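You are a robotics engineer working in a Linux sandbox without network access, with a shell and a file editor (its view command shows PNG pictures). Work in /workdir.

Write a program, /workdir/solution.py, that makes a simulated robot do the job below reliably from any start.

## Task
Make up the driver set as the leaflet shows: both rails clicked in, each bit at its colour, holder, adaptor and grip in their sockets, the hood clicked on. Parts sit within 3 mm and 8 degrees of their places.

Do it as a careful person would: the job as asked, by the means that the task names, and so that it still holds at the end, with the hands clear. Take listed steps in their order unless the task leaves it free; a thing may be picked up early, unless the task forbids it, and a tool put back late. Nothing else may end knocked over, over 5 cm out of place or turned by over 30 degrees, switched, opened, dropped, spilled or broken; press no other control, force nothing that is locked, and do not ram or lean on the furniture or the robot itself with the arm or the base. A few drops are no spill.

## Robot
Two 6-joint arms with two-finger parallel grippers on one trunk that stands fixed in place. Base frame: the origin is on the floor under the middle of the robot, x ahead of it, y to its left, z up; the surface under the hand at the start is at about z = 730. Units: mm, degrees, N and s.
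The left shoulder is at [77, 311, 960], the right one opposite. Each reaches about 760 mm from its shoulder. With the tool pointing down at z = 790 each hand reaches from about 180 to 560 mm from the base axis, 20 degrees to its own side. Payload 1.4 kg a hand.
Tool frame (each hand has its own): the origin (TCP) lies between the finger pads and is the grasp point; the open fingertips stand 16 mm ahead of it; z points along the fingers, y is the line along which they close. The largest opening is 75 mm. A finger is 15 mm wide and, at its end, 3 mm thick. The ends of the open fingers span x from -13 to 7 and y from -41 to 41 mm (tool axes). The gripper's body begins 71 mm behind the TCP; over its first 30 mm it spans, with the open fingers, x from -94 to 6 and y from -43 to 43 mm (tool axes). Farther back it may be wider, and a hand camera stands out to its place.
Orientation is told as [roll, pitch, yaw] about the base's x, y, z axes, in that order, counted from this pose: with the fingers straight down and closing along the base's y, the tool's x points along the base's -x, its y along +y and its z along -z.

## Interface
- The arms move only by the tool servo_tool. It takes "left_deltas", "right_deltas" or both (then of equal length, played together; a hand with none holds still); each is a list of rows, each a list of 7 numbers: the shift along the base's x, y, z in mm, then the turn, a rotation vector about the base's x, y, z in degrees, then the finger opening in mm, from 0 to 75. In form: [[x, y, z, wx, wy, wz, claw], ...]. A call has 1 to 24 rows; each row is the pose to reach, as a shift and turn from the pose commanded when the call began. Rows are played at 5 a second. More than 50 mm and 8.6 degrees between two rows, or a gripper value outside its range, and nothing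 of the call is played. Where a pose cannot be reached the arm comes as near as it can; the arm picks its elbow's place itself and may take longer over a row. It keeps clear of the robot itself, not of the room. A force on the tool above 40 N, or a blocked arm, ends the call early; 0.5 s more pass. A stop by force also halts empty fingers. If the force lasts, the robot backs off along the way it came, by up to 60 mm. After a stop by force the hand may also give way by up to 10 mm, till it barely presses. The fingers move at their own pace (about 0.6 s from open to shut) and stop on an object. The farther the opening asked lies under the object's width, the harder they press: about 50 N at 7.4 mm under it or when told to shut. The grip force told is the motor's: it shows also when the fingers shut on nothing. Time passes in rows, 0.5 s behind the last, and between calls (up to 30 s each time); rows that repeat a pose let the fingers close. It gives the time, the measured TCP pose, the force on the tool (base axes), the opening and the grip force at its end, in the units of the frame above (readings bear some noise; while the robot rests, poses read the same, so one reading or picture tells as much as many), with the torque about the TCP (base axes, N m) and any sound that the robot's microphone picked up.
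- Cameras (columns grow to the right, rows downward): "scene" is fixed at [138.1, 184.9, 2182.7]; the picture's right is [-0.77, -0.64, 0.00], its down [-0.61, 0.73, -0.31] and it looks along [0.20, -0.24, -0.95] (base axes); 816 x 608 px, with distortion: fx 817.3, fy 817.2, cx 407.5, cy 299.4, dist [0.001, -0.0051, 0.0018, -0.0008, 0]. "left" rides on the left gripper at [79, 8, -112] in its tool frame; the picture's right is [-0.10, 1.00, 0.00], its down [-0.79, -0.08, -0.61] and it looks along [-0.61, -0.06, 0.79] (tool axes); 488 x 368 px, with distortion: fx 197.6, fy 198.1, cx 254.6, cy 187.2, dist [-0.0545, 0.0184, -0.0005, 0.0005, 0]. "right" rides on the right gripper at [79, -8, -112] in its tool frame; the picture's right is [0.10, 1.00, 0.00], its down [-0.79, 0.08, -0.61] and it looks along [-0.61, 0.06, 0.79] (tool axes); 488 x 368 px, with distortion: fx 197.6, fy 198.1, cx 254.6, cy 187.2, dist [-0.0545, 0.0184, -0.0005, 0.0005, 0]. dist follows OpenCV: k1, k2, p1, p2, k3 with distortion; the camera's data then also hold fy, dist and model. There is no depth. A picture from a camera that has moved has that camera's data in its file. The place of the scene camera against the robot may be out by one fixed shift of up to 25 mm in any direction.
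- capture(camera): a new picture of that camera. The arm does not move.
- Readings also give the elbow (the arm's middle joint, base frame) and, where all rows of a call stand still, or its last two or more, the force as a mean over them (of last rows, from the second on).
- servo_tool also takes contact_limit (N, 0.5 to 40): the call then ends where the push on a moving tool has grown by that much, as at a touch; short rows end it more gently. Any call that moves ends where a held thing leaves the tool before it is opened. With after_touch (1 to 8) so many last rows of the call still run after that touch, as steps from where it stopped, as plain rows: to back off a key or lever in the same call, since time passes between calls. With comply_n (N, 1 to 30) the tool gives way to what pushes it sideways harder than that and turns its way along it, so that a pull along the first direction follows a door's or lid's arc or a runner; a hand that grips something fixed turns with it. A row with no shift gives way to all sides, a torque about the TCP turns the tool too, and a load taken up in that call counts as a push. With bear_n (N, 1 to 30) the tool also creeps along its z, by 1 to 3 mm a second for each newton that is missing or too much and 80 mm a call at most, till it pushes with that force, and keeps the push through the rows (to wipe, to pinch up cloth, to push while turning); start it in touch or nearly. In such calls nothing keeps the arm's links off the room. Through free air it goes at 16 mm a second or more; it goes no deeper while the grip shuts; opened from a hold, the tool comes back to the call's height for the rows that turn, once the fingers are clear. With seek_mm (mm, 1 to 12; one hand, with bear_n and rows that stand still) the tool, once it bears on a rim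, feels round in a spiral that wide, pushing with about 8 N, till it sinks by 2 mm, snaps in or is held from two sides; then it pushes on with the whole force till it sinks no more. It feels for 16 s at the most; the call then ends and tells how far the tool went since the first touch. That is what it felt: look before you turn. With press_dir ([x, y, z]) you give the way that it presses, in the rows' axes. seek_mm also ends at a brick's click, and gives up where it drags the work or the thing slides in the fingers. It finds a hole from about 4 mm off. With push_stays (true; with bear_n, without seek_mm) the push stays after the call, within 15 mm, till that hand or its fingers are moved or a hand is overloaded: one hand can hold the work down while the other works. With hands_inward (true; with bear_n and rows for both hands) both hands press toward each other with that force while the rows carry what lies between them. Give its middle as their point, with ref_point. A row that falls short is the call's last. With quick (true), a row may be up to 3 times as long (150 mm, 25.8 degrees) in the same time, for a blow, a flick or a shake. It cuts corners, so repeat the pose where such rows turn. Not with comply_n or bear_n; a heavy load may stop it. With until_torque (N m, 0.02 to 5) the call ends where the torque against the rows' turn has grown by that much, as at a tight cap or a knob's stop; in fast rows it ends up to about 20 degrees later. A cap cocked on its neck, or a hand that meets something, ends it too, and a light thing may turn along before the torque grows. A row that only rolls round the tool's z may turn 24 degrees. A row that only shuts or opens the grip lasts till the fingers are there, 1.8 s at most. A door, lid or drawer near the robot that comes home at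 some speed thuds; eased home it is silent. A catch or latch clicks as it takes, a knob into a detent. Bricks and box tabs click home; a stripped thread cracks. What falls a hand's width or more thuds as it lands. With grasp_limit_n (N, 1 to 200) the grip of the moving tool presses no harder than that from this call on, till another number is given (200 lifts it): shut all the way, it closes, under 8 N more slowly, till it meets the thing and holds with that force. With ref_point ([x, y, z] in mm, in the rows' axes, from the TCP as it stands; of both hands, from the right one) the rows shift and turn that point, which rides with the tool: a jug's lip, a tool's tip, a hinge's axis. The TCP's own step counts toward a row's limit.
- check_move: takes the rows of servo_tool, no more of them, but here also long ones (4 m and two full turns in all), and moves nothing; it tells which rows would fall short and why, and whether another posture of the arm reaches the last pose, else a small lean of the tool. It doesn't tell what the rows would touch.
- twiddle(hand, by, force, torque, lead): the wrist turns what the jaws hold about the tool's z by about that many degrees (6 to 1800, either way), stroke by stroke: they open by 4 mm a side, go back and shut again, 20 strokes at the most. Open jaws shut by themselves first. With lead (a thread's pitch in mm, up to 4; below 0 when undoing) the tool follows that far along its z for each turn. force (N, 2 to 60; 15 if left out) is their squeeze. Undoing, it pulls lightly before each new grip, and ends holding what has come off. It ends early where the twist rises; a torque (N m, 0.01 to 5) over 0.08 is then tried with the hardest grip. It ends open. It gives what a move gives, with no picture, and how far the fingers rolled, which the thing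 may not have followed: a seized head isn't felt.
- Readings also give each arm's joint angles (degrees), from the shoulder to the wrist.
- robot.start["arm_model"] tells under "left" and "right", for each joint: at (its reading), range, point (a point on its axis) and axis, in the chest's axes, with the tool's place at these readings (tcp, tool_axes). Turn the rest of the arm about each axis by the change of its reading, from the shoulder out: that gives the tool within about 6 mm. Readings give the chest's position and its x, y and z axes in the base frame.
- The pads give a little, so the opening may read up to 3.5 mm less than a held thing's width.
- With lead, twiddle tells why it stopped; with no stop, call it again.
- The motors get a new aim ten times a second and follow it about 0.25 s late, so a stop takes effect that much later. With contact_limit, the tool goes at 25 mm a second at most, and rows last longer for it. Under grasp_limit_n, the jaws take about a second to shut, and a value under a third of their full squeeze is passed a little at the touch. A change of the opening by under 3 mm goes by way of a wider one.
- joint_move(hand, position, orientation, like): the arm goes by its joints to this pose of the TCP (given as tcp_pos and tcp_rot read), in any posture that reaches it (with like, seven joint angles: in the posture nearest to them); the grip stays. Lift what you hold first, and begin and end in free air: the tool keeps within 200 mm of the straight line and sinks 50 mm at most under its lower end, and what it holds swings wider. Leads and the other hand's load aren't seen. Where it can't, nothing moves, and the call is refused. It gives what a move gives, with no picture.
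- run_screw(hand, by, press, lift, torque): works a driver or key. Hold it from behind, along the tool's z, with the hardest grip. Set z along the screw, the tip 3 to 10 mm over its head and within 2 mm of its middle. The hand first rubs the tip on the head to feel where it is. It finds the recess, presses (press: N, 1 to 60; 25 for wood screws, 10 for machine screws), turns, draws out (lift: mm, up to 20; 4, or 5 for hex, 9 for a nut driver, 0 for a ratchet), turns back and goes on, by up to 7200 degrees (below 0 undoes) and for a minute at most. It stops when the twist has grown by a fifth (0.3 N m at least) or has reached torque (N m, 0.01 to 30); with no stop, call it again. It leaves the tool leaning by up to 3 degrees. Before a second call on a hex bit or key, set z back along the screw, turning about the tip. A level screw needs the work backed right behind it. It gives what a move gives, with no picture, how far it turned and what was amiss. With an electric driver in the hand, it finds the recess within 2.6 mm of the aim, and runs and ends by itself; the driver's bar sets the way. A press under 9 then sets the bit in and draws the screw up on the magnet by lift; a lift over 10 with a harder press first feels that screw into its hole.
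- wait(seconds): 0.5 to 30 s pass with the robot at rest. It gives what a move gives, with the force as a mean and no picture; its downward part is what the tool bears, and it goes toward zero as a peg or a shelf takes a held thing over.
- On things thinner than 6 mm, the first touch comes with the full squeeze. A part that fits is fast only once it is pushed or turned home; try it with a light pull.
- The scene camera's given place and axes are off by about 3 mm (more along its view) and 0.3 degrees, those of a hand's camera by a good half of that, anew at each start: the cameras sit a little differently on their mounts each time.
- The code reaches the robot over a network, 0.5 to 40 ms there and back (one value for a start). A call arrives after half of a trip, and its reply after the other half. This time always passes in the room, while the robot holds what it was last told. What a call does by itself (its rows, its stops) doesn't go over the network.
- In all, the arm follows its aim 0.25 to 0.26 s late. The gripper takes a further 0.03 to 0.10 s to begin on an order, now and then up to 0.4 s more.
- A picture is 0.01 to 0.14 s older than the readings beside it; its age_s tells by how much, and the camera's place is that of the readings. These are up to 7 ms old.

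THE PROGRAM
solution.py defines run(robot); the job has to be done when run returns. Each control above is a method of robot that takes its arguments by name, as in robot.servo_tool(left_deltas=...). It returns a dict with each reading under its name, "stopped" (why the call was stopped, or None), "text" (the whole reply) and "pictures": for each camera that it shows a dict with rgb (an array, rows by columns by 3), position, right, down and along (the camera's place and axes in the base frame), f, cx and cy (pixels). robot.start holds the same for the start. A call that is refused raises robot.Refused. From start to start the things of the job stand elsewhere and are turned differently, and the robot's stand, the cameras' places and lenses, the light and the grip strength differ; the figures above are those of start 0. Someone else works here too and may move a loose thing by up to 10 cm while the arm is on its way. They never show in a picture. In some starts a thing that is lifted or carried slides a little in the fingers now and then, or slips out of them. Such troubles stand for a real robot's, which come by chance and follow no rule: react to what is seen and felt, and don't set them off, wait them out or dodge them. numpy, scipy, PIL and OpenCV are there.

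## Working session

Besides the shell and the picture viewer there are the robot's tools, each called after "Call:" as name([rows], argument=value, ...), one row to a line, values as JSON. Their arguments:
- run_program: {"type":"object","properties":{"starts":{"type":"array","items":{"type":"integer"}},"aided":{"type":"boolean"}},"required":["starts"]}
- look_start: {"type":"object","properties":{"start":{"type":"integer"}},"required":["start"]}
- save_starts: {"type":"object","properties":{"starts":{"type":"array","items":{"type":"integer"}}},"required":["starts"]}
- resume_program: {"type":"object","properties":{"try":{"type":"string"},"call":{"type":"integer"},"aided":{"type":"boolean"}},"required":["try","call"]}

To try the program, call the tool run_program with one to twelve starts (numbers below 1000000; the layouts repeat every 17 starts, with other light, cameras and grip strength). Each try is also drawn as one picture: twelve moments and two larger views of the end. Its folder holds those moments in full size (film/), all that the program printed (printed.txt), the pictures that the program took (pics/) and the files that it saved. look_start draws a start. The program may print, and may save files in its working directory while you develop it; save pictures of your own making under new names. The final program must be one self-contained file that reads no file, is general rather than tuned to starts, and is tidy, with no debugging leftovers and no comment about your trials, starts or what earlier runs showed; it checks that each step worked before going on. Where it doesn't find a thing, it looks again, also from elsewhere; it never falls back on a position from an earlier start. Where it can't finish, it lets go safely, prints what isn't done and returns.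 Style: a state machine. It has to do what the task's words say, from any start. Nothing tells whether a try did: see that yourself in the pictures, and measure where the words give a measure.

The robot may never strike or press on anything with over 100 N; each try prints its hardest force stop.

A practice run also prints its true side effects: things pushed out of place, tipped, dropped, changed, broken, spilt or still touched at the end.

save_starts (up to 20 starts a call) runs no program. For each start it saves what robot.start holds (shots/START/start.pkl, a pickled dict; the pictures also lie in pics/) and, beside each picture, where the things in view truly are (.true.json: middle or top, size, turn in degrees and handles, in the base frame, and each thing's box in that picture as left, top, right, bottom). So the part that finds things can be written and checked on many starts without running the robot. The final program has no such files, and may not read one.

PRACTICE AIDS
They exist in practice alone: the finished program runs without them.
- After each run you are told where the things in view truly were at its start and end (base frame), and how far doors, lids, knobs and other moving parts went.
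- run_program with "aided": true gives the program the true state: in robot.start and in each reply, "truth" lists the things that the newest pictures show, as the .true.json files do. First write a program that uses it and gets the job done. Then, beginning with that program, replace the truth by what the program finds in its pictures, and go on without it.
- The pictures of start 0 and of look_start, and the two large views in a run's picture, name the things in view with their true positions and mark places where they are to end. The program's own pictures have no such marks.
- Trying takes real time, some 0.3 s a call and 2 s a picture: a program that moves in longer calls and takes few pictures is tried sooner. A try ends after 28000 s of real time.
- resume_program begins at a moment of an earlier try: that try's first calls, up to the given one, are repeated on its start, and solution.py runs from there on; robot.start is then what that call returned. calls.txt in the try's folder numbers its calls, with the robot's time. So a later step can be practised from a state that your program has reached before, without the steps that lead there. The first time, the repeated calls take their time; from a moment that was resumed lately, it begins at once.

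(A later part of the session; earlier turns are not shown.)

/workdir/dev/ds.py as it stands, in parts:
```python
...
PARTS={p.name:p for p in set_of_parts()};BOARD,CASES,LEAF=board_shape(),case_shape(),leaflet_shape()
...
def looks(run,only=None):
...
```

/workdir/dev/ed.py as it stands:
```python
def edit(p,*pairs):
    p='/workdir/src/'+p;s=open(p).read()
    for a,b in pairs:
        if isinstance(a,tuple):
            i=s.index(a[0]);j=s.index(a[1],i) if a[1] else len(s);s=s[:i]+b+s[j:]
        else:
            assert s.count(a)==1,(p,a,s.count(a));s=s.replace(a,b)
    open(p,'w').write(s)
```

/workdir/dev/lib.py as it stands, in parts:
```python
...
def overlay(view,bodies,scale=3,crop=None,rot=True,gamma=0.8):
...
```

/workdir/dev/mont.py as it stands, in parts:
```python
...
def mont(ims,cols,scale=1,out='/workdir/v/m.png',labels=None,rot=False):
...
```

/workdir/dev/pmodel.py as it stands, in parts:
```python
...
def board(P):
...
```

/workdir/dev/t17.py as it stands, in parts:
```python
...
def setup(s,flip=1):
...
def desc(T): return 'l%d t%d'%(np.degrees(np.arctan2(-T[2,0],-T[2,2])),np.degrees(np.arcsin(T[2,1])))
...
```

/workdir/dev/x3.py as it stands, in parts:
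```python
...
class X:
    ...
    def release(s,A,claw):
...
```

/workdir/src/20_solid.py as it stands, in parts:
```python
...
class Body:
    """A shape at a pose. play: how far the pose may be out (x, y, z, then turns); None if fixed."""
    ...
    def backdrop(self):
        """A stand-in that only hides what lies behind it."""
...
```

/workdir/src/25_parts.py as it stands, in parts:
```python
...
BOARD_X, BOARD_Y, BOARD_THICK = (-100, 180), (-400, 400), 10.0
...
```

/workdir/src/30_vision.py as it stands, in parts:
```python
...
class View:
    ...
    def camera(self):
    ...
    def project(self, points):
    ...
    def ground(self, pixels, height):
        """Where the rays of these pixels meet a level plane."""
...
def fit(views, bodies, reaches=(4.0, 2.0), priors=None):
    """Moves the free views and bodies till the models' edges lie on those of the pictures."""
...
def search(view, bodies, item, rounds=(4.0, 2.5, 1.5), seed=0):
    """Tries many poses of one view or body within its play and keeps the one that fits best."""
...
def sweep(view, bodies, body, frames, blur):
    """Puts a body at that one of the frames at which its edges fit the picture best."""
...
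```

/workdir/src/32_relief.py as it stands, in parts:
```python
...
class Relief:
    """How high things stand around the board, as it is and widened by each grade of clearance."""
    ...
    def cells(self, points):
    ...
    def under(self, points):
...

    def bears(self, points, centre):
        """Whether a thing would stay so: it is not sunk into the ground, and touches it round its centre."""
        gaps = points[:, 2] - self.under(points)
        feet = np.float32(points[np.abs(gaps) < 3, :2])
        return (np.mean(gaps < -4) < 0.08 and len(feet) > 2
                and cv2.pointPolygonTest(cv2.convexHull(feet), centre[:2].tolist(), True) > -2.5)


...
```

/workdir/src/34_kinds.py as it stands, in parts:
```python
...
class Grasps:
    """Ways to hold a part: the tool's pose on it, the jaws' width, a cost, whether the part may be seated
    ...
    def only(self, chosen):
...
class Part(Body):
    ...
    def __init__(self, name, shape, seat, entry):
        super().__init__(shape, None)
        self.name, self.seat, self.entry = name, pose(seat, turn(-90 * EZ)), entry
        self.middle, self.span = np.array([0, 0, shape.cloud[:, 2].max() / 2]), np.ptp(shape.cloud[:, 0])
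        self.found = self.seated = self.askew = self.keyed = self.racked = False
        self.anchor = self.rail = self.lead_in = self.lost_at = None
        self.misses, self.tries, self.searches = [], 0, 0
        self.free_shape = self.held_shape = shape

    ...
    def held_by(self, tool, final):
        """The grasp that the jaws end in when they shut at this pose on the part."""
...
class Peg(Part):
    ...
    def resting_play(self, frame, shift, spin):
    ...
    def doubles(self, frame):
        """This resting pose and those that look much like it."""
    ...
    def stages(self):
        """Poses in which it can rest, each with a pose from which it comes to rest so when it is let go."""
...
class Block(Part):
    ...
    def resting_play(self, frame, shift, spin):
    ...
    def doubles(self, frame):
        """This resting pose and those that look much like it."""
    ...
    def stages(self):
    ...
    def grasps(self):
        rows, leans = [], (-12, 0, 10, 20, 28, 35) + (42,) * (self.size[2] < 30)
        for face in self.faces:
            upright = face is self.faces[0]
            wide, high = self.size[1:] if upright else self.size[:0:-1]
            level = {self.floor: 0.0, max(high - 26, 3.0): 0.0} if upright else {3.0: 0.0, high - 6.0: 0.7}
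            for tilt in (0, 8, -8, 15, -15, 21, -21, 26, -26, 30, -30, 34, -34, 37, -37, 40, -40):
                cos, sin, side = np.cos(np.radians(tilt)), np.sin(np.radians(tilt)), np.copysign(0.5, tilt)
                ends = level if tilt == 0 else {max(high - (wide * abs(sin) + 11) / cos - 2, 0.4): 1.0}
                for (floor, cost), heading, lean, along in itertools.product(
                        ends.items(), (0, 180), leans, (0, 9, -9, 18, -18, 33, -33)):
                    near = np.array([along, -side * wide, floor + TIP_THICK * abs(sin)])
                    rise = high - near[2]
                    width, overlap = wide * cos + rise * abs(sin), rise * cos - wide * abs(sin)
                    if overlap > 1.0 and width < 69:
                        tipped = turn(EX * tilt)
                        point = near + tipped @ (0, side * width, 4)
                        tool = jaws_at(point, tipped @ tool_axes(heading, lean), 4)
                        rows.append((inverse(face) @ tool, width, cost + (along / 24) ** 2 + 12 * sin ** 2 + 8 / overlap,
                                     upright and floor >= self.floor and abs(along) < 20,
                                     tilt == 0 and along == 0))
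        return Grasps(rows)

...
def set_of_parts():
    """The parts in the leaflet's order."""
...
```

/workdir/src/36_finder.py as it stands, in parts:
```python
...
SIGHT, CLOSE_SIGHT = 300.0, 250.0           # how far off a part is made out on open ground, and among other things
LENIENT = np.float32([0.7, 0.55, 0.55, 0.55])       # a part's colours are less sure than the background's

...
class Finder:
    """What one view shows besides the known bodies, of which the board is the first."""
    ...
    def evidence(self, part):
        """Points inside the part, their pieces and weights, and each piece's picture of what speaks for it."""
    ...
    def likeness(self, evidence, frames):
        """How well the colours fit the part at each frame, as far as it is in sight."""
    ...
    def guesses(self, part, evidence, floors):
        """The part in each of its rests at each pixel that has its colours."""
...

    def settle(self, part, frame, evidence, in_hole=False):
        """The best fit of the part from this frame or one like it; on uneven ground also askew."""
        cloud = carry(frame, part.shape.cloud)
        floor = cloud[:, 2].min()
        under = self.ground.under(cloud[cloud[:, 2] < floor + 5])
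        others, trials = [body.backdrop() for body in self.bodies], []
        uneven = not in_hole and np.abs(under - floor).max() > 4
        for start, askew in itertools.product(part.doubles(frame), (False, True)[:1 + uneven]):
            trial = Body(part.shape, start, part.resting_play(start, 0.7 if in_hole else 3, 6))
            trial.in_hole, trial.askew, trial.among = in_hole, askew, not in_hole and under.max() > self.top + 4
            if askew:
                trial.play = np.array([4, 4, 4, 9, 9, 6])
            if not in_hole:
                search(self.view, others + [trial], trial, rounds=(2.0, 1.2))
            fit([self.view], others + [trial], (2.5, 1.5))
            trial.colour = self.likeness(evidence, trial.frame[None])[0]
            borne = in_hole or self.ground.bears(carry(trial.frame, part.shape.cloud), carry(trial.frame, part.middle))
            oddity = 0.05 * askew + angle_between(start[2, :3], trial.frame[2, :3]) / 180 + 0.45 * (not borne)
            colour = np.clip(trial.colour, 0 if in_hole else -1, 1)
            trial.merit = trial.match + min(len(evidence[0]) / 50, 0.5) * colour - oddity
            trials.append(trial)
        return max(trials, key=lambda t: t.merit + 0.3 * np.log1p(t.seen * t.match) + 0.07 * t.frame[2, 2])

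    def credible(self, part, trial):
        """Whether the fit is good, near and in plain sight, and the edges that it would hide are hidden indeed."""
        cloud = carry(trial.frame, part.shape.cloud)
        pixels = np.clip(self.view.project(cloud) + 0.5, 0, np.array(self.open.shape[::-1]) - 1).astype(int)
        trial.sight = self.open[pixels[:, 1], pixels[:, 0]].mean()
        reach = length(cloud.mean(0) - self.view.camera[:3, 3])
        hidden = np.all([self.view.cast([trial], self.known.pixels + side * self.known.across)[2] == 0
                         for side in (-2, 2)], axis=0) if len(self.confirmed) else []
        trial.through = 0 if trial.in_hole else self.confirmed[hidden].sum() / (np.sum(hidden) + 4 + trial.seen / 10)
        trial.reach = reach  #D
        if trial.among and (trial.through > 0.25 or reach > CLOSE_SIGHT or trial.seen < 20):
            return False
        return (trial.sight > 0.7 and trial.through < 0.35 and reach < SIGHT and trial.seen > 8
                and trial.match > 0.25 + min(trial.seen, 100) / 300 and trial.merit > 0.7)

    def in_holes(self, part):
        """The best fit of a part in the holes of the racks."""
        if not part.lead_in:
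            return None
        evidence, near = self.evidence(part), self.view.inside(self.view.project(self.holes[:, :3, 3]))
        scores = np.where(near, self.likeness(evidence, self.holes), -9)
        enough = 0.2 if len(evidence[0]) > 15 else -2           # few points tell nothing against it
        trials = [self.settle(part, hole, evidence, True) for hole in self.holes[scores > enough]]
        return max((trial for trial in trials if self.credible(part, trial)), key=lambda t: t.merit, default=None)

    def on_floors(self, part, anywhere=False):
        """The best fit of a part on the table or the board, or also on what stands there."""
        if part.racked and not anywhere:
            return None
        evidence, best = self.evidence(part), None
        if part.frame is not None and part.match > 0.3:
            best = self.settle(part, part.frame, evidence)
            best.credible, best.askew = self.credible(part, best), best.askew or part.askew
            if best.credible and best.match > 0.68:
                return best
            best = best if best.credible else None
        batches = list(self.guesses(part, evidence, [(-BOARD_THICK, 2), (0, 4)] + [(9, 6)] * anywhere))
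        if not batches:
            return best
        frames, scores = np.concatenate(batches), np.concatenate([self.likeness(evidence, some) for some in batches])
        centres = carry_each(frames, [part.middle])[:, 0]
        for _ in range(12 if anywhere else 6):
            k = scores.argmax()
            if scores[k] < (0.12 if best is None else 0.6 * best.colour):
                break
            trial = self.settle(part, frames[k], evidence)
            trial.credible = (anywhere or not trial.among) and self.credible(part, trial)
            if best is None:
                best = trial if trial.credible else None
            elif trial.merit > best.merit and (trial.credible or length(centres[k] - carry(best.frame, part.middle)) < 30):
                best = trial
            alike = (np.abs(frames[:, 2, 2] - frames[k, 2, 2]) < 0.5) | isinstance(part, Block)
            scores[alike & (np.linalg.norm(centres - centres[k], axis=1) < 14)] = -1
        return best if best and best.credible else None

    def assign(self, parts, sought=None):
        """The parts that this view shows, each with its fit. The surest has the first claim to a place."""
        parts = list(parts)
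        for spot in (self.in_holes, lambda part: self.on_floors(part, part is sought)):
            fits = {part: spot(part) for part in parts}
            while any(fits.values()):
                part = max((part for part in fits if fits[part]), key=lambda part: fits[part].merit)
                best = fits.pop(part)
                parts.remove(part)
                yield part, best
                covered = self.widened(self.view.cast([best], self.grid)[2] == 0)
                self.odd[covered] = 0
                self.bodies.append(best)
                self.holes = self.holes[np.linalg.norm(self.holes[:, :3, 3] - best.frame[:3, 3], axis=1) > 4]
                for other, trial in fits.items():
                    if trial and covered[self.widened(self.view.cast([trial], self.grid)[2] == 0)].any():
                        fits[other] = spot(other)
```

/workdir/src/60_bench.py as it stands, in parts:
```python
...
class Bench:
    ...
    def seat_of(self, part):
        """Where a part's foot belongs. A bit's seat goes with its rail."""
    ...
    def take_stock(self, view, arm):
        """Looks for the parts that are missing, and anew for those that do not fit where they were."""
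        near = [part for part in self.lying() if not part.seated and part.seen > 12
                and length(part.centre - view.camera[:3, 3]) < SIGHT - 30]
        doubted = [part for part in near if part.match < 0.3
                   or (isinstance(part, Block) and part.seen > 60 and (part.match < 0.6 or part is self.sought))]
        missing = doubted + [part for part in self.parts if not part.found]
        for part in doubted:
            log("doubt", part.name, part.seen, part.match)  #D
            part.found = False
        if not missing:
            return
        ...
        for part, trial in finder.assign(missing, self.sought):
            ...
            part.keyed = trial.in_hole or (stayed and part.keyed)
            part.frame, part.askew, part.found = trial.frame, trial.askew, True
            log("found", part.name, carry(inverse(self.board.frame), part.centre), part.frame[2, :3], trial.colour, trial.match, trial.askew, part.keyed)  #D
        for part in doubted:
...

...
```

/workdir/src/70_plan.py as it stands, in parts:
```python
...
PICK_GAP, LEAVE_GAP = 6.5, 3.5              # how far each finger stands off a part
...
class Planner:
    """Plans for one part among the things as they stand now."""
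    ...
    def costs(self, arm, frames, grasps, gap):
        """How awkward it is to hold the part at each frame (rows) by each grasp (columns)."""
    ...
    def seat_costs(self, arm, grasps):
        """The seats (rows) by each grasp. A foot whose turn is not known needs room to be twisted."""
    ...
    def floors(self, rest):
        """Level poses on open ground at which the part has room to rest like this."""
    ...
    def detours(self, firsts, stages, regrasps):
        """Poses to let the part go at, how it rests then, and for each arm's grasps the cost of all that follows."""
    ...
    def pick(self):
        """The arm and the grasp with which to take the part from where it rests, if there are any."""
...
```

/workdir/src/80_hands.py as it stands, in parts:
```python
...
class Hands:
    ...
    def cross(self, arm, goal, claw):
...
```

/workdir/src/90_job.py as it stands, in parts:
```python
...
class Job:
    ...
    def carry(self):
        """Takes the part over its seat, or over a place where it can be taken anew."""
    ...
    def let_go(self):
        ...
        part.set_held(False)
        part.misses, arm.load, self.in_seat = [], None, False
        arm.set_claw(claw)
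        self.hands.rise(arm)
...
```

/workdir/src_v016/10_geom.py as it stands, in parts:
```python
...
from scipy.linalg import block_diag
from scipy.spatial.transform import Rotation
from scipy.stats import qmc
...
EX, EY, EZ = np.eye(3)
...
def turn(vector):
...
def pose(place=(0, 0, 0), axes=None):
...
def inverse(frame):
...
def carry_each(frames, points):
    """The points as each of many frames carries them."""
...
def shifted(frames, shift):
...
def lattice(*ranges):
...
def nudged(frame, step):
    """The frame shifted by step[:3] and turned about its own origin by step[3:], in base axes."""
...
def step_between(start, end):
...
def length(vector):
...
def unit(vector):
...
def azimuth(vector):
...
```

View /workdir/v/a.png

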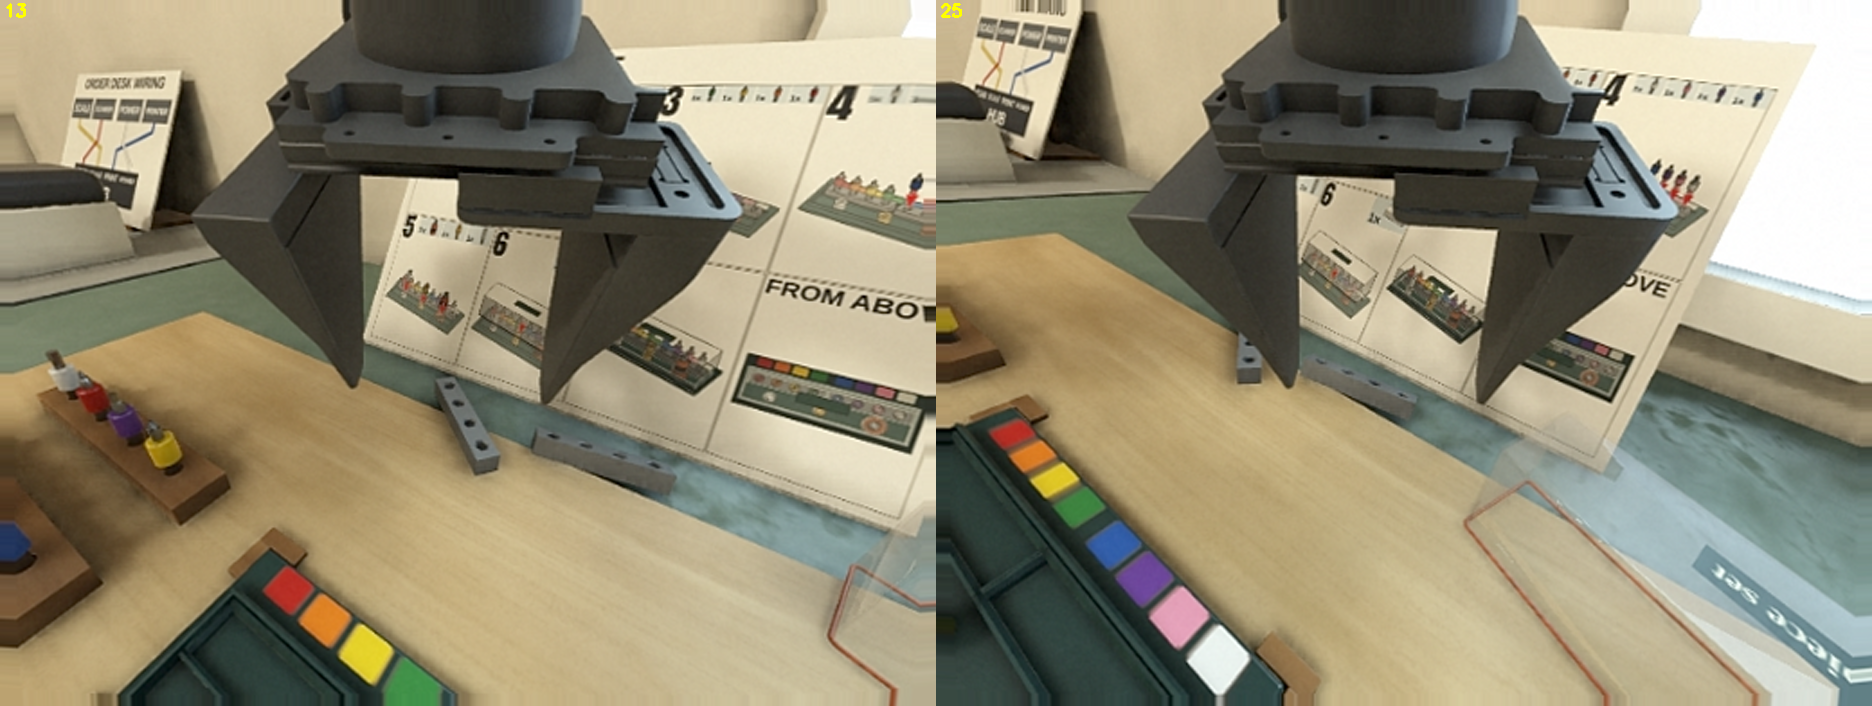

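```bash
cd /workdir/dev && export OMP_NUM_THREADS=1 OPENBLAS_NUM_THREADS=1; cat > t35.py <<'E'
from t17 import *
B,arms=setup(15);B.parts[0].frame=B.seat_of(B.parts[0]);B.parts[0].seated=True;p=B.parts[1]
for face in p.faces[1:]:
  for hd in(0,90):
    p.frame=pose((400,-70,740),turn(EZ*hd))@face;t0=time.time()
    P=Planner(B,arms,p);r=P.pick();w=P.way
    print(face[2,:3],hd,w.cost,desc(p.frame@r[1][0]),w.arm.side,w.rest is None or (w.rest[:3,3],w.rest[2,:3],w.release[2,:3]),'%.0fs'%(time.time()-t0))
E
python3 t35.py & cat > t36.py <<'E'
from ds import *
p=PARTS['rail']
for s,v,B,K,T in looks('014_start15',[13]):
    F=Finder(v,B,Relief(B[0],B[:3]));cred=F.credible
    def spy(part,t):
        c=cred(part,t);print(carry(inverse(B[0].frame),carry(t.frame,p.middle)).round(),t.frame[:3,2].round(2),'c%.2f m%.2f merit%.2f n%d'%(t.colour,t.match,t.merit,t.seen),t.askew,t.among,c);return c
    F.credible=spy;P=[q for q in set_of_parts() if q.name==p.name];list(F.assign(P[:2],P[1]))
E
python3 t36.py | tail -13; wait
```

```text
[206. 153.  -3.] [0. 0. 1.] c0.77 m0.15 merit0.53 n65 False False False
[205. 154.  -3.] [0. 0. 1.] c0.78 m0.15 merit0.53 n65 False False False
[195. 171.  -2.] [-0.98  0.18 -0.  ] c0.85 m0.29 merit0.72 n37 False False False
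[187. 143.  -2.] [-1.   -0.01 -0.  ] c0.56 m0.51 merit0.34 n44 False False False
[210. 140.  -3.] [-0. -0.  1.] c0.80 m0.16 merit0.56 n72 False False False
[181. 135.  13.] [0.94 0.07 0.34] c0.76 m0.41 merit0.18 n49 True False False
[187. 164.   8.] [-1.    0.01  0.  ] c0.66 m0.36 merit0.24 n55 False False False
[220. 143.  -3.] [-0. -0.  1.] c0.57 m0.22 merit0.50 n85 False False False
[250.  15.   7.] [ 0.19 -0.16  0.97] c0.47 m0.42 merit0.08 n34 True True False
[186. 120.   8.] [-1.    0.01  0.  ] c0.41 m0.40 merit0.15 n88 False False False
[203. -28.  -3.] [0. 0. 1.] c0.42 m0.41 merit0.62 n125 False False False
[208. 125.  -2.] [ 0.8 -0.6  0. ] c0.63 m0.19 merit0.51 n35 False False False
[187. -28.   6.] [ 0.39 -0.02  0.92] c0.56 m0.57 merit0.67 n137 True False False
[0. 1. 0.] 0 206.62558869701726 l20 t0 left (array([409., -70., 748.]), array([0., 1., 0.]), array([0., 1., 0.])) 7s
[0. 1. 0.] 90 206.62558869701726 l20 t0 left (array([395., -70., 748.]), array([0., 1., 0.]), array([0., 1., 0.])) 6s
[ 0. -1.  0.] 0 206.62558869701726 l20 t0 left (array([395., -70., 748.]), array([ 0., -1.,  0.]), array([ 0., -1.,  0.])) 7s
[ 0. -1.  0.] 90 206.62558869701726 l20 t0 left (array([409., -70., 748.]), array([ 0., -1.,  0.]), array([ 0., -1.,  0.])) 6s
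[ 0.  0. -1.] 0 206.62558869701726 l20 t0 left (array([402., -70., 754.]), array([ 0.,  0., -1.]), array([ 0.,  0., -1.])) 6s
[ 0.  0. -1.] 90 206.62558869701726 l20 t0 left (array([402., -70., 754.]), array([ 0.,  0., -1.]), array([ 0.,  0., -1.])) 6s
```

```bash
cd /workdir/dev && export OMP_NUM_THREADS=1 OPENBLAS_NUM_THREADS=1; cat > t37.py <<'E'
from t17 import *
B,arms=setup(15);B.parts[0].frame=B.seat_of(B.parts[0]);B.parts[0].seated=True;p=B.parts[1]
P=Planner(B,arms,p);G=p.grasps;print(len(G.rows),G.plain.sum())
plain=G.only(G.plain)
for rest,rel in p.stages():
    fl=P.floors(rest);R=shifted(fl@rel,EZ);c=P.costs(arms[1],R,plain,LEAVE_GAP);t=P.costs(arms[1],fl@rest,plain,PICK_GAP)
    print(rest[2,:3],rel[2,:3],len(fl),'put',np.isfinite(c).any(0).nonzero()[0],'take',np.isfinite(t).any(0).nonzero()[0][[0,-1]])
E
python3 t37.py | cut -c1-330
```

```text
6468 112
[0. 0. 1.] [0. 0. 1.] 420 put [ 0  1  2  3  4  5  6  7  8  9 10 11 12 13 14 15 16 17 18 19 20 21 22 23 24 25 26 27] take [ 0 27]
[0. 1. 0.] [0. 1. 0.] 420 put [28 29 30 31 32 33 34 35 36 37 38 39 40 41 42 43 44 45 46 47 48 49 50 51 52 53 54 55] take [28 55]
[ 0. -1.  0.] [ 0. -1.  0.] 420 put [56 57 58 59 60 61 62 63 64 65 66 67 68 69 70 71 72 73 74 75 76 77 78 79 80 81 82 83] take [56 83]
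[ 0.  0. -1.] [ 0.  0. -1.] 420 put [ 84  85  86  87  88  89  90  91  92  93  94  95  96  97  98  99 100 101 102 103 104 105 106 107 108 109 110 111] take [ 84 111]
[0. 0. 1.] [0.   0.56 0.83] 420 put [ 0  1  2  3  4  5  6  7  8  9 10 11 12 13 14 15 16 17 18 19 20 21 22 23 24 25 26 27 42 43 44 45 46 47 48 49 50 51 52 53 54 55] take [ 0 27]
[0. 0. 1.] [ 0.   -0.56  0.83] 420 put [ 0  1  2  3  4  5  6  7  8  9 10 11 12 13 14 15 16 17 18 19 20 21 22 23 24 25 26 27 70 71 72 73 74 75 76 77 78 79 80 81 82 83] take [ 0 27]
[0. 1. 0.] [ 0.    0.83 -0.56] 420 put [ 28  29  30  31  32  33  34  35  36  37  38  39  40  41  42  43  44  45  46  47  48  49  50  51  52  53  54  55  85  86  87  88  89  92  93  94  95  96  98  99 100 101 102 103
 104 105 106 107 108 109 110 111] take [28 55]
[ 0. -1.  0.] [ 0.   -0.83 -0.56] 420 put [ 56  57  58  59  60  61  62  63  64  65  66  67  68  69  70  71  72  73  74  75  76  77  78  79  80  81  82  83  85  86  87  88  89  92  93  94  95  96  98  99 100 101 102 103
 104 105 106 107 108 109 110 111] take [56 83]
```

```bash
cd /workdir/dev && export OMP_NUM_THREADS=1 OPENBLAS_NUM_THREADS=1; cat > t37.py <<'E'
from t17 import *
B,arms=setup(15);B.parts[0].frame=B.seat_of(B.parts[0]);B.parts[0].seated=True;p=B.parts[1]
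P=Planner(B,arms,p);G=p.grasps
for a in arms:
    c=P.seat_costs(a,G).min(0);print(a.side,np.isfinite(c).sum(),c.min(),c[G.plain].min())
print([(q.name,carry(inverse(B.board.frame),q.centre).round()) for q in B.parts[10:] if q.frame is not None])
p.frame=pose((400,-70,740),turn(EZ*0))@p.faces[1]
cost=P.costs(arms[1],p.frame[None],G,PICK_GAP)[0]+G.costs;k=np.argsort(cost)[:200];print(cost[k[[0,-1]]],np.isfinite(cost).sum())
F=Grasps(p.held_by(r[0],r[3]) for r in G.only(np.isin(range(len(cost)),k)).rows)
rel,rests,T=P.detours({arms[1]:F},[s for s in p.stages() if s[0][2,2]>.9],1)
T=T[arms[1]];print([T[i*420:(i+1)*420].min() for i in range(3)])
E
python3 t37.py | cut -c1-330
```

```text
left 4 6.534570886276119 inf
right 46 0.9935764241926018 inf
[('holder', array([ -35., -235.,   27.])), ('adaptor', array([   7., -158.,   22.])), ('grip', array([ -80., -327.,   25.])), ('hood', array([ 126., -236.,   30.]))]
[0.62 4.45] 665
[np.float64(inf), np.float64(208.2418736546993), np.float64(inf)]
```

```bash
cd /workdir/dev && export OMP_NUM_THREADS=1 OPENBLAS_NUM_THREADS=1; cat > /tmp/e9.py <<'E'
import sys; sys.path.insert(0,'/workdir/dev')
from ed import edit
edit('34_kinds.py',
 ("tilt == 0 and along == 0))","tilt == 0 and abs(along) in (0, 18 * (upright and floor >= self.floor))))"))
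edit('10_geom.py',("from scipy.spatial","from scipy.optimize import linprog\nfrom scipy.spatial"))
edit('32_relief.py',
 ("    def bears(self, points, centre):",'''    def laid(self, part, frame):
        """The pose in which a part comes to rest from this one, lowered and tipped."""
        points, centre = carry(frame, part.shape.cloud), carry(frame, part.middle)
        rise, to_x, to_y = linprog([1, 0, 0], -np.c_[np.ones(len(points)), points[:, :2] - centre[:2]],
                                   points[:, 2] - self.under(points), bounds=[(None, None), (-0.5, 0.5), (-0.5, 0.5)]).x
        return nudged(pose(centre), np.r_[0, 0, rise, np.degrees([to_y, -to_x, 0])]) @ pose(-centre) @ frame

    def bears(self, points, centre):'''))
edit('36_finder.py',
 (("    def settle(self","            if not in_hole:\n                search"),
'''    def leaning(self, part, frame):
        """The pose along the same line of sight in which the part would lean on uneven ground."""
        ray = carry(frame, part.middle) - self.view.camera[:3, 3]
        tried = shifted(np.tile(frame, (13, 1, 1)), np.outer(np.linspace(-9, 9, 13), ray / ray[2]))
        laid = np.array([self.ground.laid(part, some) for some in tried])
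        misfit = np.abs(carry_each(laid, [part.middle]) - carry_each(tried, [part.middle]))[:, 0, 2]
        return laid[(misfit + 99 * (laid[:, 2, :3] @ frame[2, :3] > 0.999)).argmin()]

    def settle(self, part, frame, evidence, in_hole=False, askew=False):
        """The best fit of the part from this frame or one like it; near uneven ground also askew."""
        cloud = carry(frame, part.shape.cloud)
        floor = cloud[:, 2].min()
        low = cloud[cloud[:, 2] < floor + 5]
        starts = [(start, askew) for start in part.doubles(frame)]
        if not in_hole and not askew and self.ground.grades[(2, *self.ground.cells(low))].max() > floor + 12:
            starts += [(start, True) for start in part.doubles(self.leaning(part, frame))]
        elif not in_hole and not askew and self.ground.under(low).min() < floor - 4:
            starts += [(start, True) for start in part.doubles(self.leaning(part, frame))]
        others, trials = [body.backdrop() for body in self.bodies], []
        for start, leans in starts:
            trial = Body(part.shape, start, part.resting_play(start, 0.7 if in_hole else 3, 6))
            trial.in_hole, trial.askew = in_hole, leans
            trial.among = not in_hole and self.ground.under(low).max() > self.top + 4
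            if leans:
                trial.play = np.array([3, 3, 1.5, 5, 5, 6])
'''),
 ("0.05 * askew + angle","0.05 * leans + angle"),
 ('''            best = self.settle(part, part.frame, evidence)
            best.credible, best.askew = self.credible(part, best), best.askew or part.askew
''','''            best = self.settle(part, part.frame, evidence, askew=part.askew)
            best.credible = self.credible(part, best)
'''))
edit('36_finder.py',
 (("        if not in_hole and not askew and self.ground.grades","        others, trials ="),
'''        around = self.ground.under(low[:, None] + lattice((-8, 0, 8), (-8, 0, 8), [0]))
        if not in_hole and not askew and np.abs(around - floor).max() > 4:
            starts += [(start, True) for start in part.doubles(self.leaning(part, frame))]
'''))
E
python3 /tmp/e9.py; (python3 t17.py '[0,5,8,12,14,15]' | sed -E 's/ (red|ora|yel|gre|blu|pur|pin|hol|ada|gri|hoo|whi):[LR][0-5]\b//g'; python3 t35.py) & python3 t30.py rail '["020_start8:10","020_start8:122","020_start8:134","020_start8:150","14:25","4:17","15:25","15:13"]' ;  python3 t36.py | grep -E '^\[[0-9]+\. +-[23][0-9]'; wait
```

```text
0 10s rai:R15(l42 t14 r23>l42 t0 r98)@-136,60 R2 rai:R14(l42 t14 r35>l42 t0 r99)@-136,60 R2 whi:L6@-136,60 R0 hoo:R11(l19 t20 r13>l20 t0 r121)@-170,60 R0
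5 5s rai:R11(l42 t0 r5>l42 t0 r54) rai:R23(l-11 t-29 r14>l-12 t0 r65)@-136,-20 R2 whi:L7(l50 t0 r118>l50 t0 r14)
8 8s rai:R20(l35 t-29 r18>l35 t55 r50)@-170,20 L3 rai:R13(l28 t14 r35>l27 t0 r121)@-68,20 R2
12 6s rai:L24(l20 t-29 r4>l20 t0 r120)@-136,-20 L2 rai:R15(l42 t0 r26>l42 t0 r104)@-136,-20 R3
14 8s rai:R24(l35 t-36 r18>l35 t55 r52)@-170,60 R2 rai:R12(l20 t-14 r53>l20 t0 r125)@-136,60 R2 whi:R10(l50 t0 r5>l50 t0 r110)
15 4s rai:R4 rai:R18(l19 t45 r57>l19 t55 r58)@102,20 R2
020_start8:10 | [135. -37.   7.] e1 up[ 0. -0.  1.] c1.37 m0.81  | [203.  60.  -2.] e1 up[ 1. -0. -0.] c1.04 m0.80  5.7s
020_start8:122 | [203.  59.  -2.] e1 up[ 1. -0.  0.] c0.48 m0.73  5.5s
020_start8:134 | [190.  55.   3.] e14 up[ 0.8 -0.  -0.6] c0.92 m0.80 A 6.2s
020_start8:150 | [191.  55.   1.] e13 up[ 0.8 -0.1 -0.6] c0.97 m0.79 A 5.7s
14:25 | [ 71. -27.   7.] e0 up[-0. -0.  1.] c1.20 m0.83  4.7s
4:17 | [ 168. -142.    8.] e2 up[-0.6  0.8  0. ] c1.00 m0.83  4.9s
15:25 | [188. -38.   3.] e12 up[0.5 0.1 0.8] c1.27 m0.64 A 5.5s
15:13 | [173.  66.   7.] e0 up[0. 0. 1.] c0.99 m0.89  5.8s
[203. -28.  -3.] [0. 0. 1.] c0.42 m0.41 merit0.62 n125 False False False
[185. -28.   8.] [0.43 0.07 0.9 ] c0.53 m0.55 merit0.26 n135 True False False
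[0. 1. 0.] 0 13.817095690895131 l20 t0 left (array([ 572., -110.,  740.]), array([0., 0., 1.]), array([0.  , 0.56, 0.83])) 2s
[0. 1. 0.] 90 13.848015532840295 l20 t0 right (array([ 538., -270.,  740.]), array([0., 0., 1.]), array([0.  , 0.56, 0.83])) 2s
[ 0. -1.  0.] 0 13.46282227904086 l10 t0 right (array([ 572., -110.,  740.]), array([0., 0., 1.]), array([ 0.  , -0.56,  0.83])) 2s
[ 0. -1.  0.] 90 13.46282227904086 l10 t0 right (array([ 572., -110.,  740.]), array([0., 0., 1.]), array([ 0.  , -0.56,  0.83])) 2s
[ 0.  0. -1.] 0 24.711366252222152 l20 t0 right (array([572., -77., 748.]), array([ 0., -1.,  0.]), array([ 0.  , -0.83, -0.56])) 7s
[ 0.  0. -1.] 90 24.711366252222152 l20 t0 right (array([572., -77., 748.]), array([ 0., -1.,  0.]), array([ 0.  , -0.83, -0.56])) 7s
```

```bash
cd /workdir/dev && export OMP_NUM_THREADS=1 OPENBLAS_NUM_THREADS=1; cat > t38.py <<'E'
from ds import *
p=PARTS['rail'];ims=[];L=[]
for s,v,B,K,T in looks('014_start15',[13,25]):
    G=Relief(B[0],B[:3]);F=Finder(v,B,G);ev=F.evidence(p)
    f=G.laid(p,B[0].frame@pose((193,-27,0),turn(EZ*104)));print('laid',carry(inverse(B[0].frame),carry(f,p.middle)),f[:3,2])
    t=F.settle(p,f,ev,askew=True);print(carry(inverse(B[0].frame),carry(t.frame,p.middle)),t.frame[:3,2],t.match,t.merit,t.colour,t.seen)
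    for st in ((203,-28,-10),(187,-28,0)):
        g=F.leaning(p,B[0].frame@pose(st,turn(EZ*104)));print(' leaning',carry(inverse(B[0].frame),carry(g,p.middle)),g[:3,2])
    x,y=v.project(carry(f,p.middle))
    for bb in ([Body(p.shape,f)]+[b.backdrop() for b in B],[t]+[b.backdrop() for b in B],[Body(BOARD,pose((0,0,-1e4)))]): ims.append(overlay(v,bb,4,(x-50,y-30,x+50,y+30),gamma=1));L.append(s['n'])
mont(ims,3,1,'/workdir/v/a.png',L)
E
python3 t38.py
```

```text
laid [193.   -27.     2.83] [0.32 0.   0.95]
[193.95 -27.47   1.82] [0.37 0.05 0.93] 0.8202185234279712 1.0041597285384336 0.5220674231648444 123.0
 leaning [197.83 -27.65   2.  ] [0.48 0.1  0.87]
 leaning [192.05 -28.37   2.83] [0.32 0.   0.95]
laid [193.   -27.     2.83] [0.32 0.   0.95]
[191.58 -27.99   3.81] [0.35 0.02 0.94] 0.8244643626445084 1.2625211112819636 1.0684129685163495 105.0
 leaning [198.05 -30.65   2.  ] [0.48 0.1  0.87]
 leaning [191.81 -25.18   3.  ] [0.37 0.02 0.93]
```

View /workdir/v/a.png

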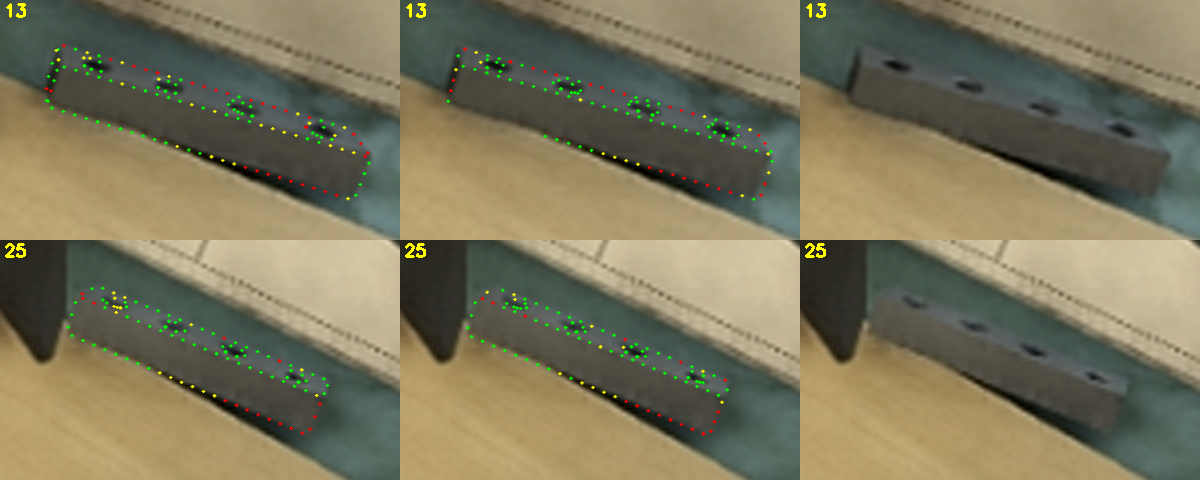

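```bash
cd /workdir/dev && export OMP_NUM_THREADS=1 OPENBLAS_NUM_THREADS=1; sed -n '/    def leaning/,/    def assign/p' ../src/36_finder.py > /tmp/old_finder.txt; cat > /tmp/e10.py <<'E'
import sys; sys.path.insert(0,'/workdir/dev')
from ed import edit
edit('36_finder.py',
 (("    def leaning","    def credible"),
'''    def leaning(self, part, frame):
        """The pose near this one in which the part would lean on uneven ground and that fits the edges best."""
        towards = unit((carry(frame, part.middle) - self.view.camera[:3, 3]) * (1, 1, 0))
        laid = np.array([self.ground.laid(part, nudged(frame, np.r_[towards * far + np.cross(EZ, towards) * side, 0, 0, spin]))
                         for far, side, spin in lattice(range(-15, 16, 3), (-4, 0, 4), range(-15, 16, 6))])
        laid = laid[laid[:, 2, :3] @ frame[2, :3] < 0.999]
        if not len(laid):
            return []
        trial = Body(part.shape, laid[len(laid) // 2])
        sweep(self.view, [trial], trial, laid, 1.5)
        return list(part.doubles(trial.frame))

    def settle(self, part, start, evidence, in_hole=False, askew=False):
        """Fits the part from this pose and tells the merit of the fit."""
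        trial = Body(part.shape, start, LEANING_PLAY if askew else part.resting_play(start, 0.7 if in_hole else 3, 6))
        scene = [body.backdrop() for body in self.bodies] + [trial]
        if not in_hole:
            search(self.view, scene, trial, rounds=(2.0, 1.2))
        fit([self.view], scene, (2.5, 1.5))
        cloud, trial.centre = carry(trial.frame, part.shape.cloud), carry(trial.frame, part.middle)
        trial.in_hole, trial.askew = in_hole, askew
        trial.among = not in_hole and self.ground.under(cloud[cloud[:, 2] < cloud[:, 2].min() + 5]).max() > self.top + 4
        trial.colour = self.likeness(evidence, trial.frame[None])[0]
        oddity = 0.08 * askew + 0.05 * (1 - start[2, 2]) + 0.45 * (not in_hole and not self.ground.bears(cloud, trial.centre))
        trial.merit = trial.match + min(len(evidence[0]) / 50, 0.5) * np.clip(trial.colour, in_hole - 1, 1) - oddity
        trial.rank = trial.merit + 0.3 * np.log1p(trial.seen * trial.match)
        trial.credible = self.credible(part, trial)
        return trial

'''),
 ("return max((trial for trial in trials if self.credible(part, trial)), key=lambda t: t.merit, default=None)",
  "return max((trial for trial in trials if trial.credible), key=lambda trial: trial.merit, default=None)"),
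 (("    def on_floors","    def assign"),
'''    def fits_on_floors(self, part, evidence, anywhere):
        """Fits of the part at the places that have its colours, the likeliest place first."""
        batches = list(self.guesses(part, evidence, [(-BOARD_THICK, 2), (0, 4)] + [(9, 6)] * anywhere))
        if not batches:
            return
        frames, scores = np.concatenate(batches), np.concatenate([self.likeness(evidence, some) for some in batches])
        centres, enough = carry_each(frames, [part.middle])[:, 0], 0.12
        for _ in range(12 if anywhere else 6):
            k = scores.argmax()
            if scores[k] < enough:
                break
            trials = [self.settle(part, start, evidence) for start in part.doubles(frames[k])]
            cloud = carry(frames[k], part.shape.cloud)
            floor = cloud[:, 2].min()
            around = self.ground.under(cloud[cloud[:, 2] < floor + 5, None] + lattice((-8, 0, 8), (-8, 0, 8), [0]))
            if np.abs(around - floor).max() > 4 and 0.3 < max(trial.match for trial in trials) < 0.85:
                trials += [self.settle(part, start, evidence, askew=True) for start in self.leaning(part, frames[k])]
            yield from trials
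            enough = max([enough] + [0.6 * trial.colour for trial in trials if trial.credible])
            alike = (np.abs(frames[:, 2, 2] - frames[k, 2, 2]) < 0.5) | isinstance(part, Block)
            scores[alike & (np.linalg.norm(centres - centres[k], axis=1) < 14)] = -1

    def on_floors(self, part, anywhere=False):
        """The best fit of a part on the table or the board, or also on what stands there.
        Its rivals, the poses that fit nearly as well, are tried first in the next view."""
        if part.racked and not anywhere:
            return None
        evidence = self.evidence(part)
        trials = [self.settle(part, frame, evidence, askew=askew) for frame, askew in part.rivals]
        if not any(trial.credible and trial.match > 0.68 for trial in trials):
            trials += self.fits_on_floors(part, evidence, anywhere)
        best = max((trial for trial in trials if trial.credible and (anywhere or not trial.among)),
                   key=lambda trial: trial.rank, default=None)
        if best is None:
            return None
        near = sorted((trial for trial in trials if length(trial.centre - best.centre) < 30), key=lambda t: -t.rank)
        if not near[0].credible:
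            return None
        best.rivals = []
        for trial in near:
            if trial.rank > best.rank - 0.6 and all(length(step_between(trial.frame, f)) > 6 for f, _ in best.rivals):
                best.rivals.append((trial.frame, trial.askew))
        return best

'''),
 ("LENIENT =","LEANING_PLAY = np.array([3, 3, 1.5, 5, 5, 6])\nLENIENT ="),
 ("        trial.in_hole, trial.askew = in_hole, askew\n","        trial.in_hole, trial.askew, trial.rivals = in_hole, askew, []\n"))
edit('34_kinds.py',("self.misses, self.tries, self.searches = [], 0, 0","self.misses, self.rivals, self.tries, self.searches = [], [], 0, 0"))
edit('60_bench.py',("            part.frame, part.askew, part.found = trial.frame, trial.askew, True\n","            part.frame, part.askew, part.rivals, part.found = trial.frame, trial.askew, trial.rivals, True\n"))
edit('90_job.py',("        part.misses, arm.load, self.in_seat = [], None, False\n","        part.misses, part.rivals, arm.load, self.in_seat = [], [(part.frame, False)], None, False\n"))
E
python3 /tmp/e10.py; cat > t30.py <<'E'
# sought-part finder on chosen looks: error against the nearest truth; rivals are carried on within a run
from ds import *
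p=PARTS[sys.argv[1]];last=None
for key in eval(sys.argv[2]):
    r,n=key.split(':');run=r if '_' in r else '014_start'+r
    if run!=last: P=[q for q in set_of_parts() if q.name==p.name];last=run
    for s,v,B,K,T in looks(run,[int(n)]):
        t0=time.time();F=Finder(v,B,Relief(B[0],B[:3]));o=key
        for q,t in F.assign(P,P[0]):
            q.rivals=t.rivals if len(sys.argv)>3 else []
            c=carry(t.frame,p.middle);o+=' | %s e%.0f up%s c%.2f m%.2f %s r%d'%(carry(inverse(B[0].frame),c).round(),min(length(c-carry(f,p.middle)) for n,f,_ in T if n==p.name),t.frame[:3,2].round(1),t.colour,t.match,'A'*t.askew,len(t.rivals))
        print(o,'%.1fs'%(time.time()-t0))
E
python3 t30.py rail '["020_start8:134","020_start8:136","020_start8:150","020_start8:152","020_start8:122","020_start8:124"]' keep > /tmp/a.txt & python3 t30.py rail '["020_start8:10","020_start8:122","020_start8:150","14:25","4:17","15:25","15:13"]'; wait; cat /tmp/a.txt
```

```text
020_start8:10 | [135. -37.   7.] e1 up[ 0. -0.  1.] c1.37 m0.81  r5 | [203.  60.  -2.] e1 up[ 1. -0. -0.] c1.04 m0.80  r22 10.7s
020_start8:122 | [191.  61.   0.] e12 up[ 0.6 -0.   0.8] c0.75 m0.61 A r20 9.1s
020_start8:150 | [192.  55.   1.] e12 up[ 0.8 -0.1 -0.6] c0.91 m0.84 A r16 12.0s
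14:25 | [ 71. -27.   7.] e0 up[-0. -0.  1.] c1.20 m0.83  r8 9.9s
4:17 6.1s
15:25 | [189. -37.   2.] e11 up[0.6 0.1 0.8] c1.25 m0.61 A r26 8.1s
15:13 | [173.  66.   7.] e0 up[0. 0. 1.] c0.99 m0.89  r5 9.3s
020_start8:134 | [191.  53.   2.] e14 up[ 0.8 -0.1 -0.6] c0.90 m0.84 A r20 14.2s
020_start8:136 | [199.  58.  -2.] e4 up[ 1. -0. -0.] c0.65 m0.69  r11 8.1s
020_start8:150 | [192.  55.   1.] e12 up[ 0.8 -0.1 -0.6] c0.91 m0.84 A r16 8.8s
020_start8:152 | [201.  60.  -2.] e2 up[-1.  0. -0.] c0.55 m0.67  r7 6.4s
020_start8:122 | [204.  59.  -2.] e1 up[ 1. -0. -0.] c0.48 m0.73  r7 6.1s
020_start8:124 | [203.  58.  -2.] e1 up[ 1. -0.  0.] c0.53 m0.71  r5 6.7s
```

```bash
cd /workdir/dev && export OMP_NUM_THREADS=1 OPENBLAS_NUM_THREADS=1; cat > t36.py <<'E'
from ds import *
p=PARTS['rail']
for key,c0 in eval(sys.argv[1]):
  r,n=key.split(':')
  for s,v,B,K,T in looks('014_start'+r,[int(n)]):
    F=Finder(v,B,Relief(B[0],B[:3]));st=F.settle;bo=lambda f:carry(inverse(B[0].frame),carry(f,p.middle)).round();print(key)
    def spy(part,start,*a,**k):
        t=st(part,start,*a,**k)
        if length(bo(start)[:2]-c0)<25 and (start[2,2]>.7 or t.match>.6): print(bo(start),round(azimuth(start[:,0])%180),'->',bo(t.frame),round(azimuth(t.frame[:,0])%180),t.frame[:3,2].round(2),'c%.2f m%.2f merit%.2f rank%.2f n%d'%(t.colour,t.match,t.merit,t.rank,t.seen),t.askew,t.among,t.credible)
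        return t
    F.settle=spy;F.on_floors(p,True)
E
python3 t36.py '[("15:13",(193,-27)),("15:25",(193,-27)),("4:17",(169,-143))]'
```

```text
15:13
15:25
[195. -33.  -3.] 80 -> [193. -43.  -3.] 82 [-0.  0.  1.] c1.15 m0.25 merit0.75 rank1.70 n93 False False False
[193. -29.   2.] 83 -> [192. -28.   4.] 99 [0.32 0.05 0.95] c1.08 m0.69 merit0.66 rank1.94 n101 True False False
[194. -47.  -3.] 87 -> [195. -44.  -3.] 85 [ 0. -0.  1.] c1.25 m0.23 merit0.73 rank1.68 n94 False False False
[198. -17.  -3.] 80 -> [196. -22.  -3.] 93 [-0.  0.  1.] c1.15 m0.28 merit0.78 rank1.76 n87 False False False
[181. -41.   7.] 91 -> [187. -30.   7.] 92 [ 0. -0.  1.] c1.11 m0.44 merit0.49 rank1.66 n114 False False False
[186. -36.   5.] 105 -> [187. -39.   4.] 96 [0.48 0.08 0.88] c1.13 m0.43 merit0.84 rank2.00 n109 True False False
[208. -28.  -3.] 63 -> [208. -25.  -3.] 65 [-0. -0.  1.] c1.06 m0.26 merit0.76 rank1.72 n90 False False False
[208. -42.  -3.] 115 -> [206. -44.  -3.] 105 [-0.  0.  1.] c1.00 m0.37 merit0.87 rank1.98 n105 False False False
[192. -44.   2.] 100 -> [189. -37.   2.] 86 [0.55 0.11 0.83] c1.25 m0.61 merit1.02 rank2.23 n90 True False True
[179. -26.   7.] 98 -> [187. -29.   7.] 94 [ 0. -0.  1.] c1.05 m0.46 merit0.51 rank1.71 n114 False False False
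[182. -31.   6.] 112 -> [188. -30.   7.] 105 [0.36 0.   0.93] c0.99 m0.79 merit0.76 rank2.10 n108 True False True
4:17
[ 168. -150.    7.] 36 -> [ 169. -143.    7.] 39 [0. 0. 1.] c1.02 m0.87 merit1.37 rank2.68 n90 False False False
[ 168. -150.    8.] 36 -> [ 168. -142.    8.] 40 [-0.64  0.77  0.  ] c1.00 m0.82 merit1.27 rank2.55 n86 False False True
[ 168. -150.    8.] 36 -> [ 167. -142.    8.] 40 [ 0.64 -0.77  0.  ] c0.92 m0.77 merit1.18 rank2.34 n59 False False False
[ 168. -150.    7.] 36 -> [ 169. -142.    7.] 40 [ 0. -0. -1.] c1.01 m0.76 merit1.16 rank2.29 n56 False False True
[ 188. -132.   -3.] 36 -> [ 196. -123.   -3.] 38 [ 0. -0.  1.] c0.69 m0.59 merit0.48 rank1.54 n56 False False False
[ 188. -132.   -3.] 36 -> [ 184. -131.   -3.] 37 [ 0.  0. -1.] c0.85 m0.64 merit0.51 rank1.41 n30 False False False
[ 178. -137.    7.] 36 -> [ 186. -129.    7.] 38 [-0.  0.  1.] c0.72 m0.66 merit0.57 rank1.69 n63 False False False
[ 178. -137.    8.] 36 -> [ 168. -142.    8.] 40 [-0.64  0.77  0.  ] c1.00 m0.83 merit1.28 rank2.56 n86 False False True
[ 178. -137.    8.] 36 -> [ 177. -134.    8.] 39 [ 0.63 -0.78 -0.  ] c0.87 m0.63 merit1.02 rank2.04 n46 False False False
[ 178. -137.    7.] 36 -> [ 169. -143.    7.] 39 [-0. -0. -1.] c1.01 m0.78 merit1.18 rank2.31 n54 False False True
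[ 176. -134.    7.] 40 -> [ 180. -130.    8.] 40 [ 0.23 -0.14  0.96] c0.60 m0.54 merit0.76 rank1.91 n83 True False True
[ 176. -134.    8.] 40 -> [ 169. -141.    8.] 40 [-0.65  0.76  0.04] c0.97 m0.79 merit1.15 rank2.39 n77 True False True
[ 154. -154.    7.] 36 -> [ 151. -157.    7.] 40 [ 0. -0.  1.] c0.72 m0.56 merit0.92 rank2.14 n103 False False False
[ 154. -154.    8.] 36 -> [ 154. -153.    8.] 40 [-0.65  0.76 -0.  ] c0.86 m0.68 merit1.06 rank2.31 n96 False False True
[ 154. -154.    8.] 36 -> [ 154. -154.    8.] 40 [ 0.64 -0.76 -0.  ] c0.90 m0.61 merit1.00 rank2.12 n67 False False True
```

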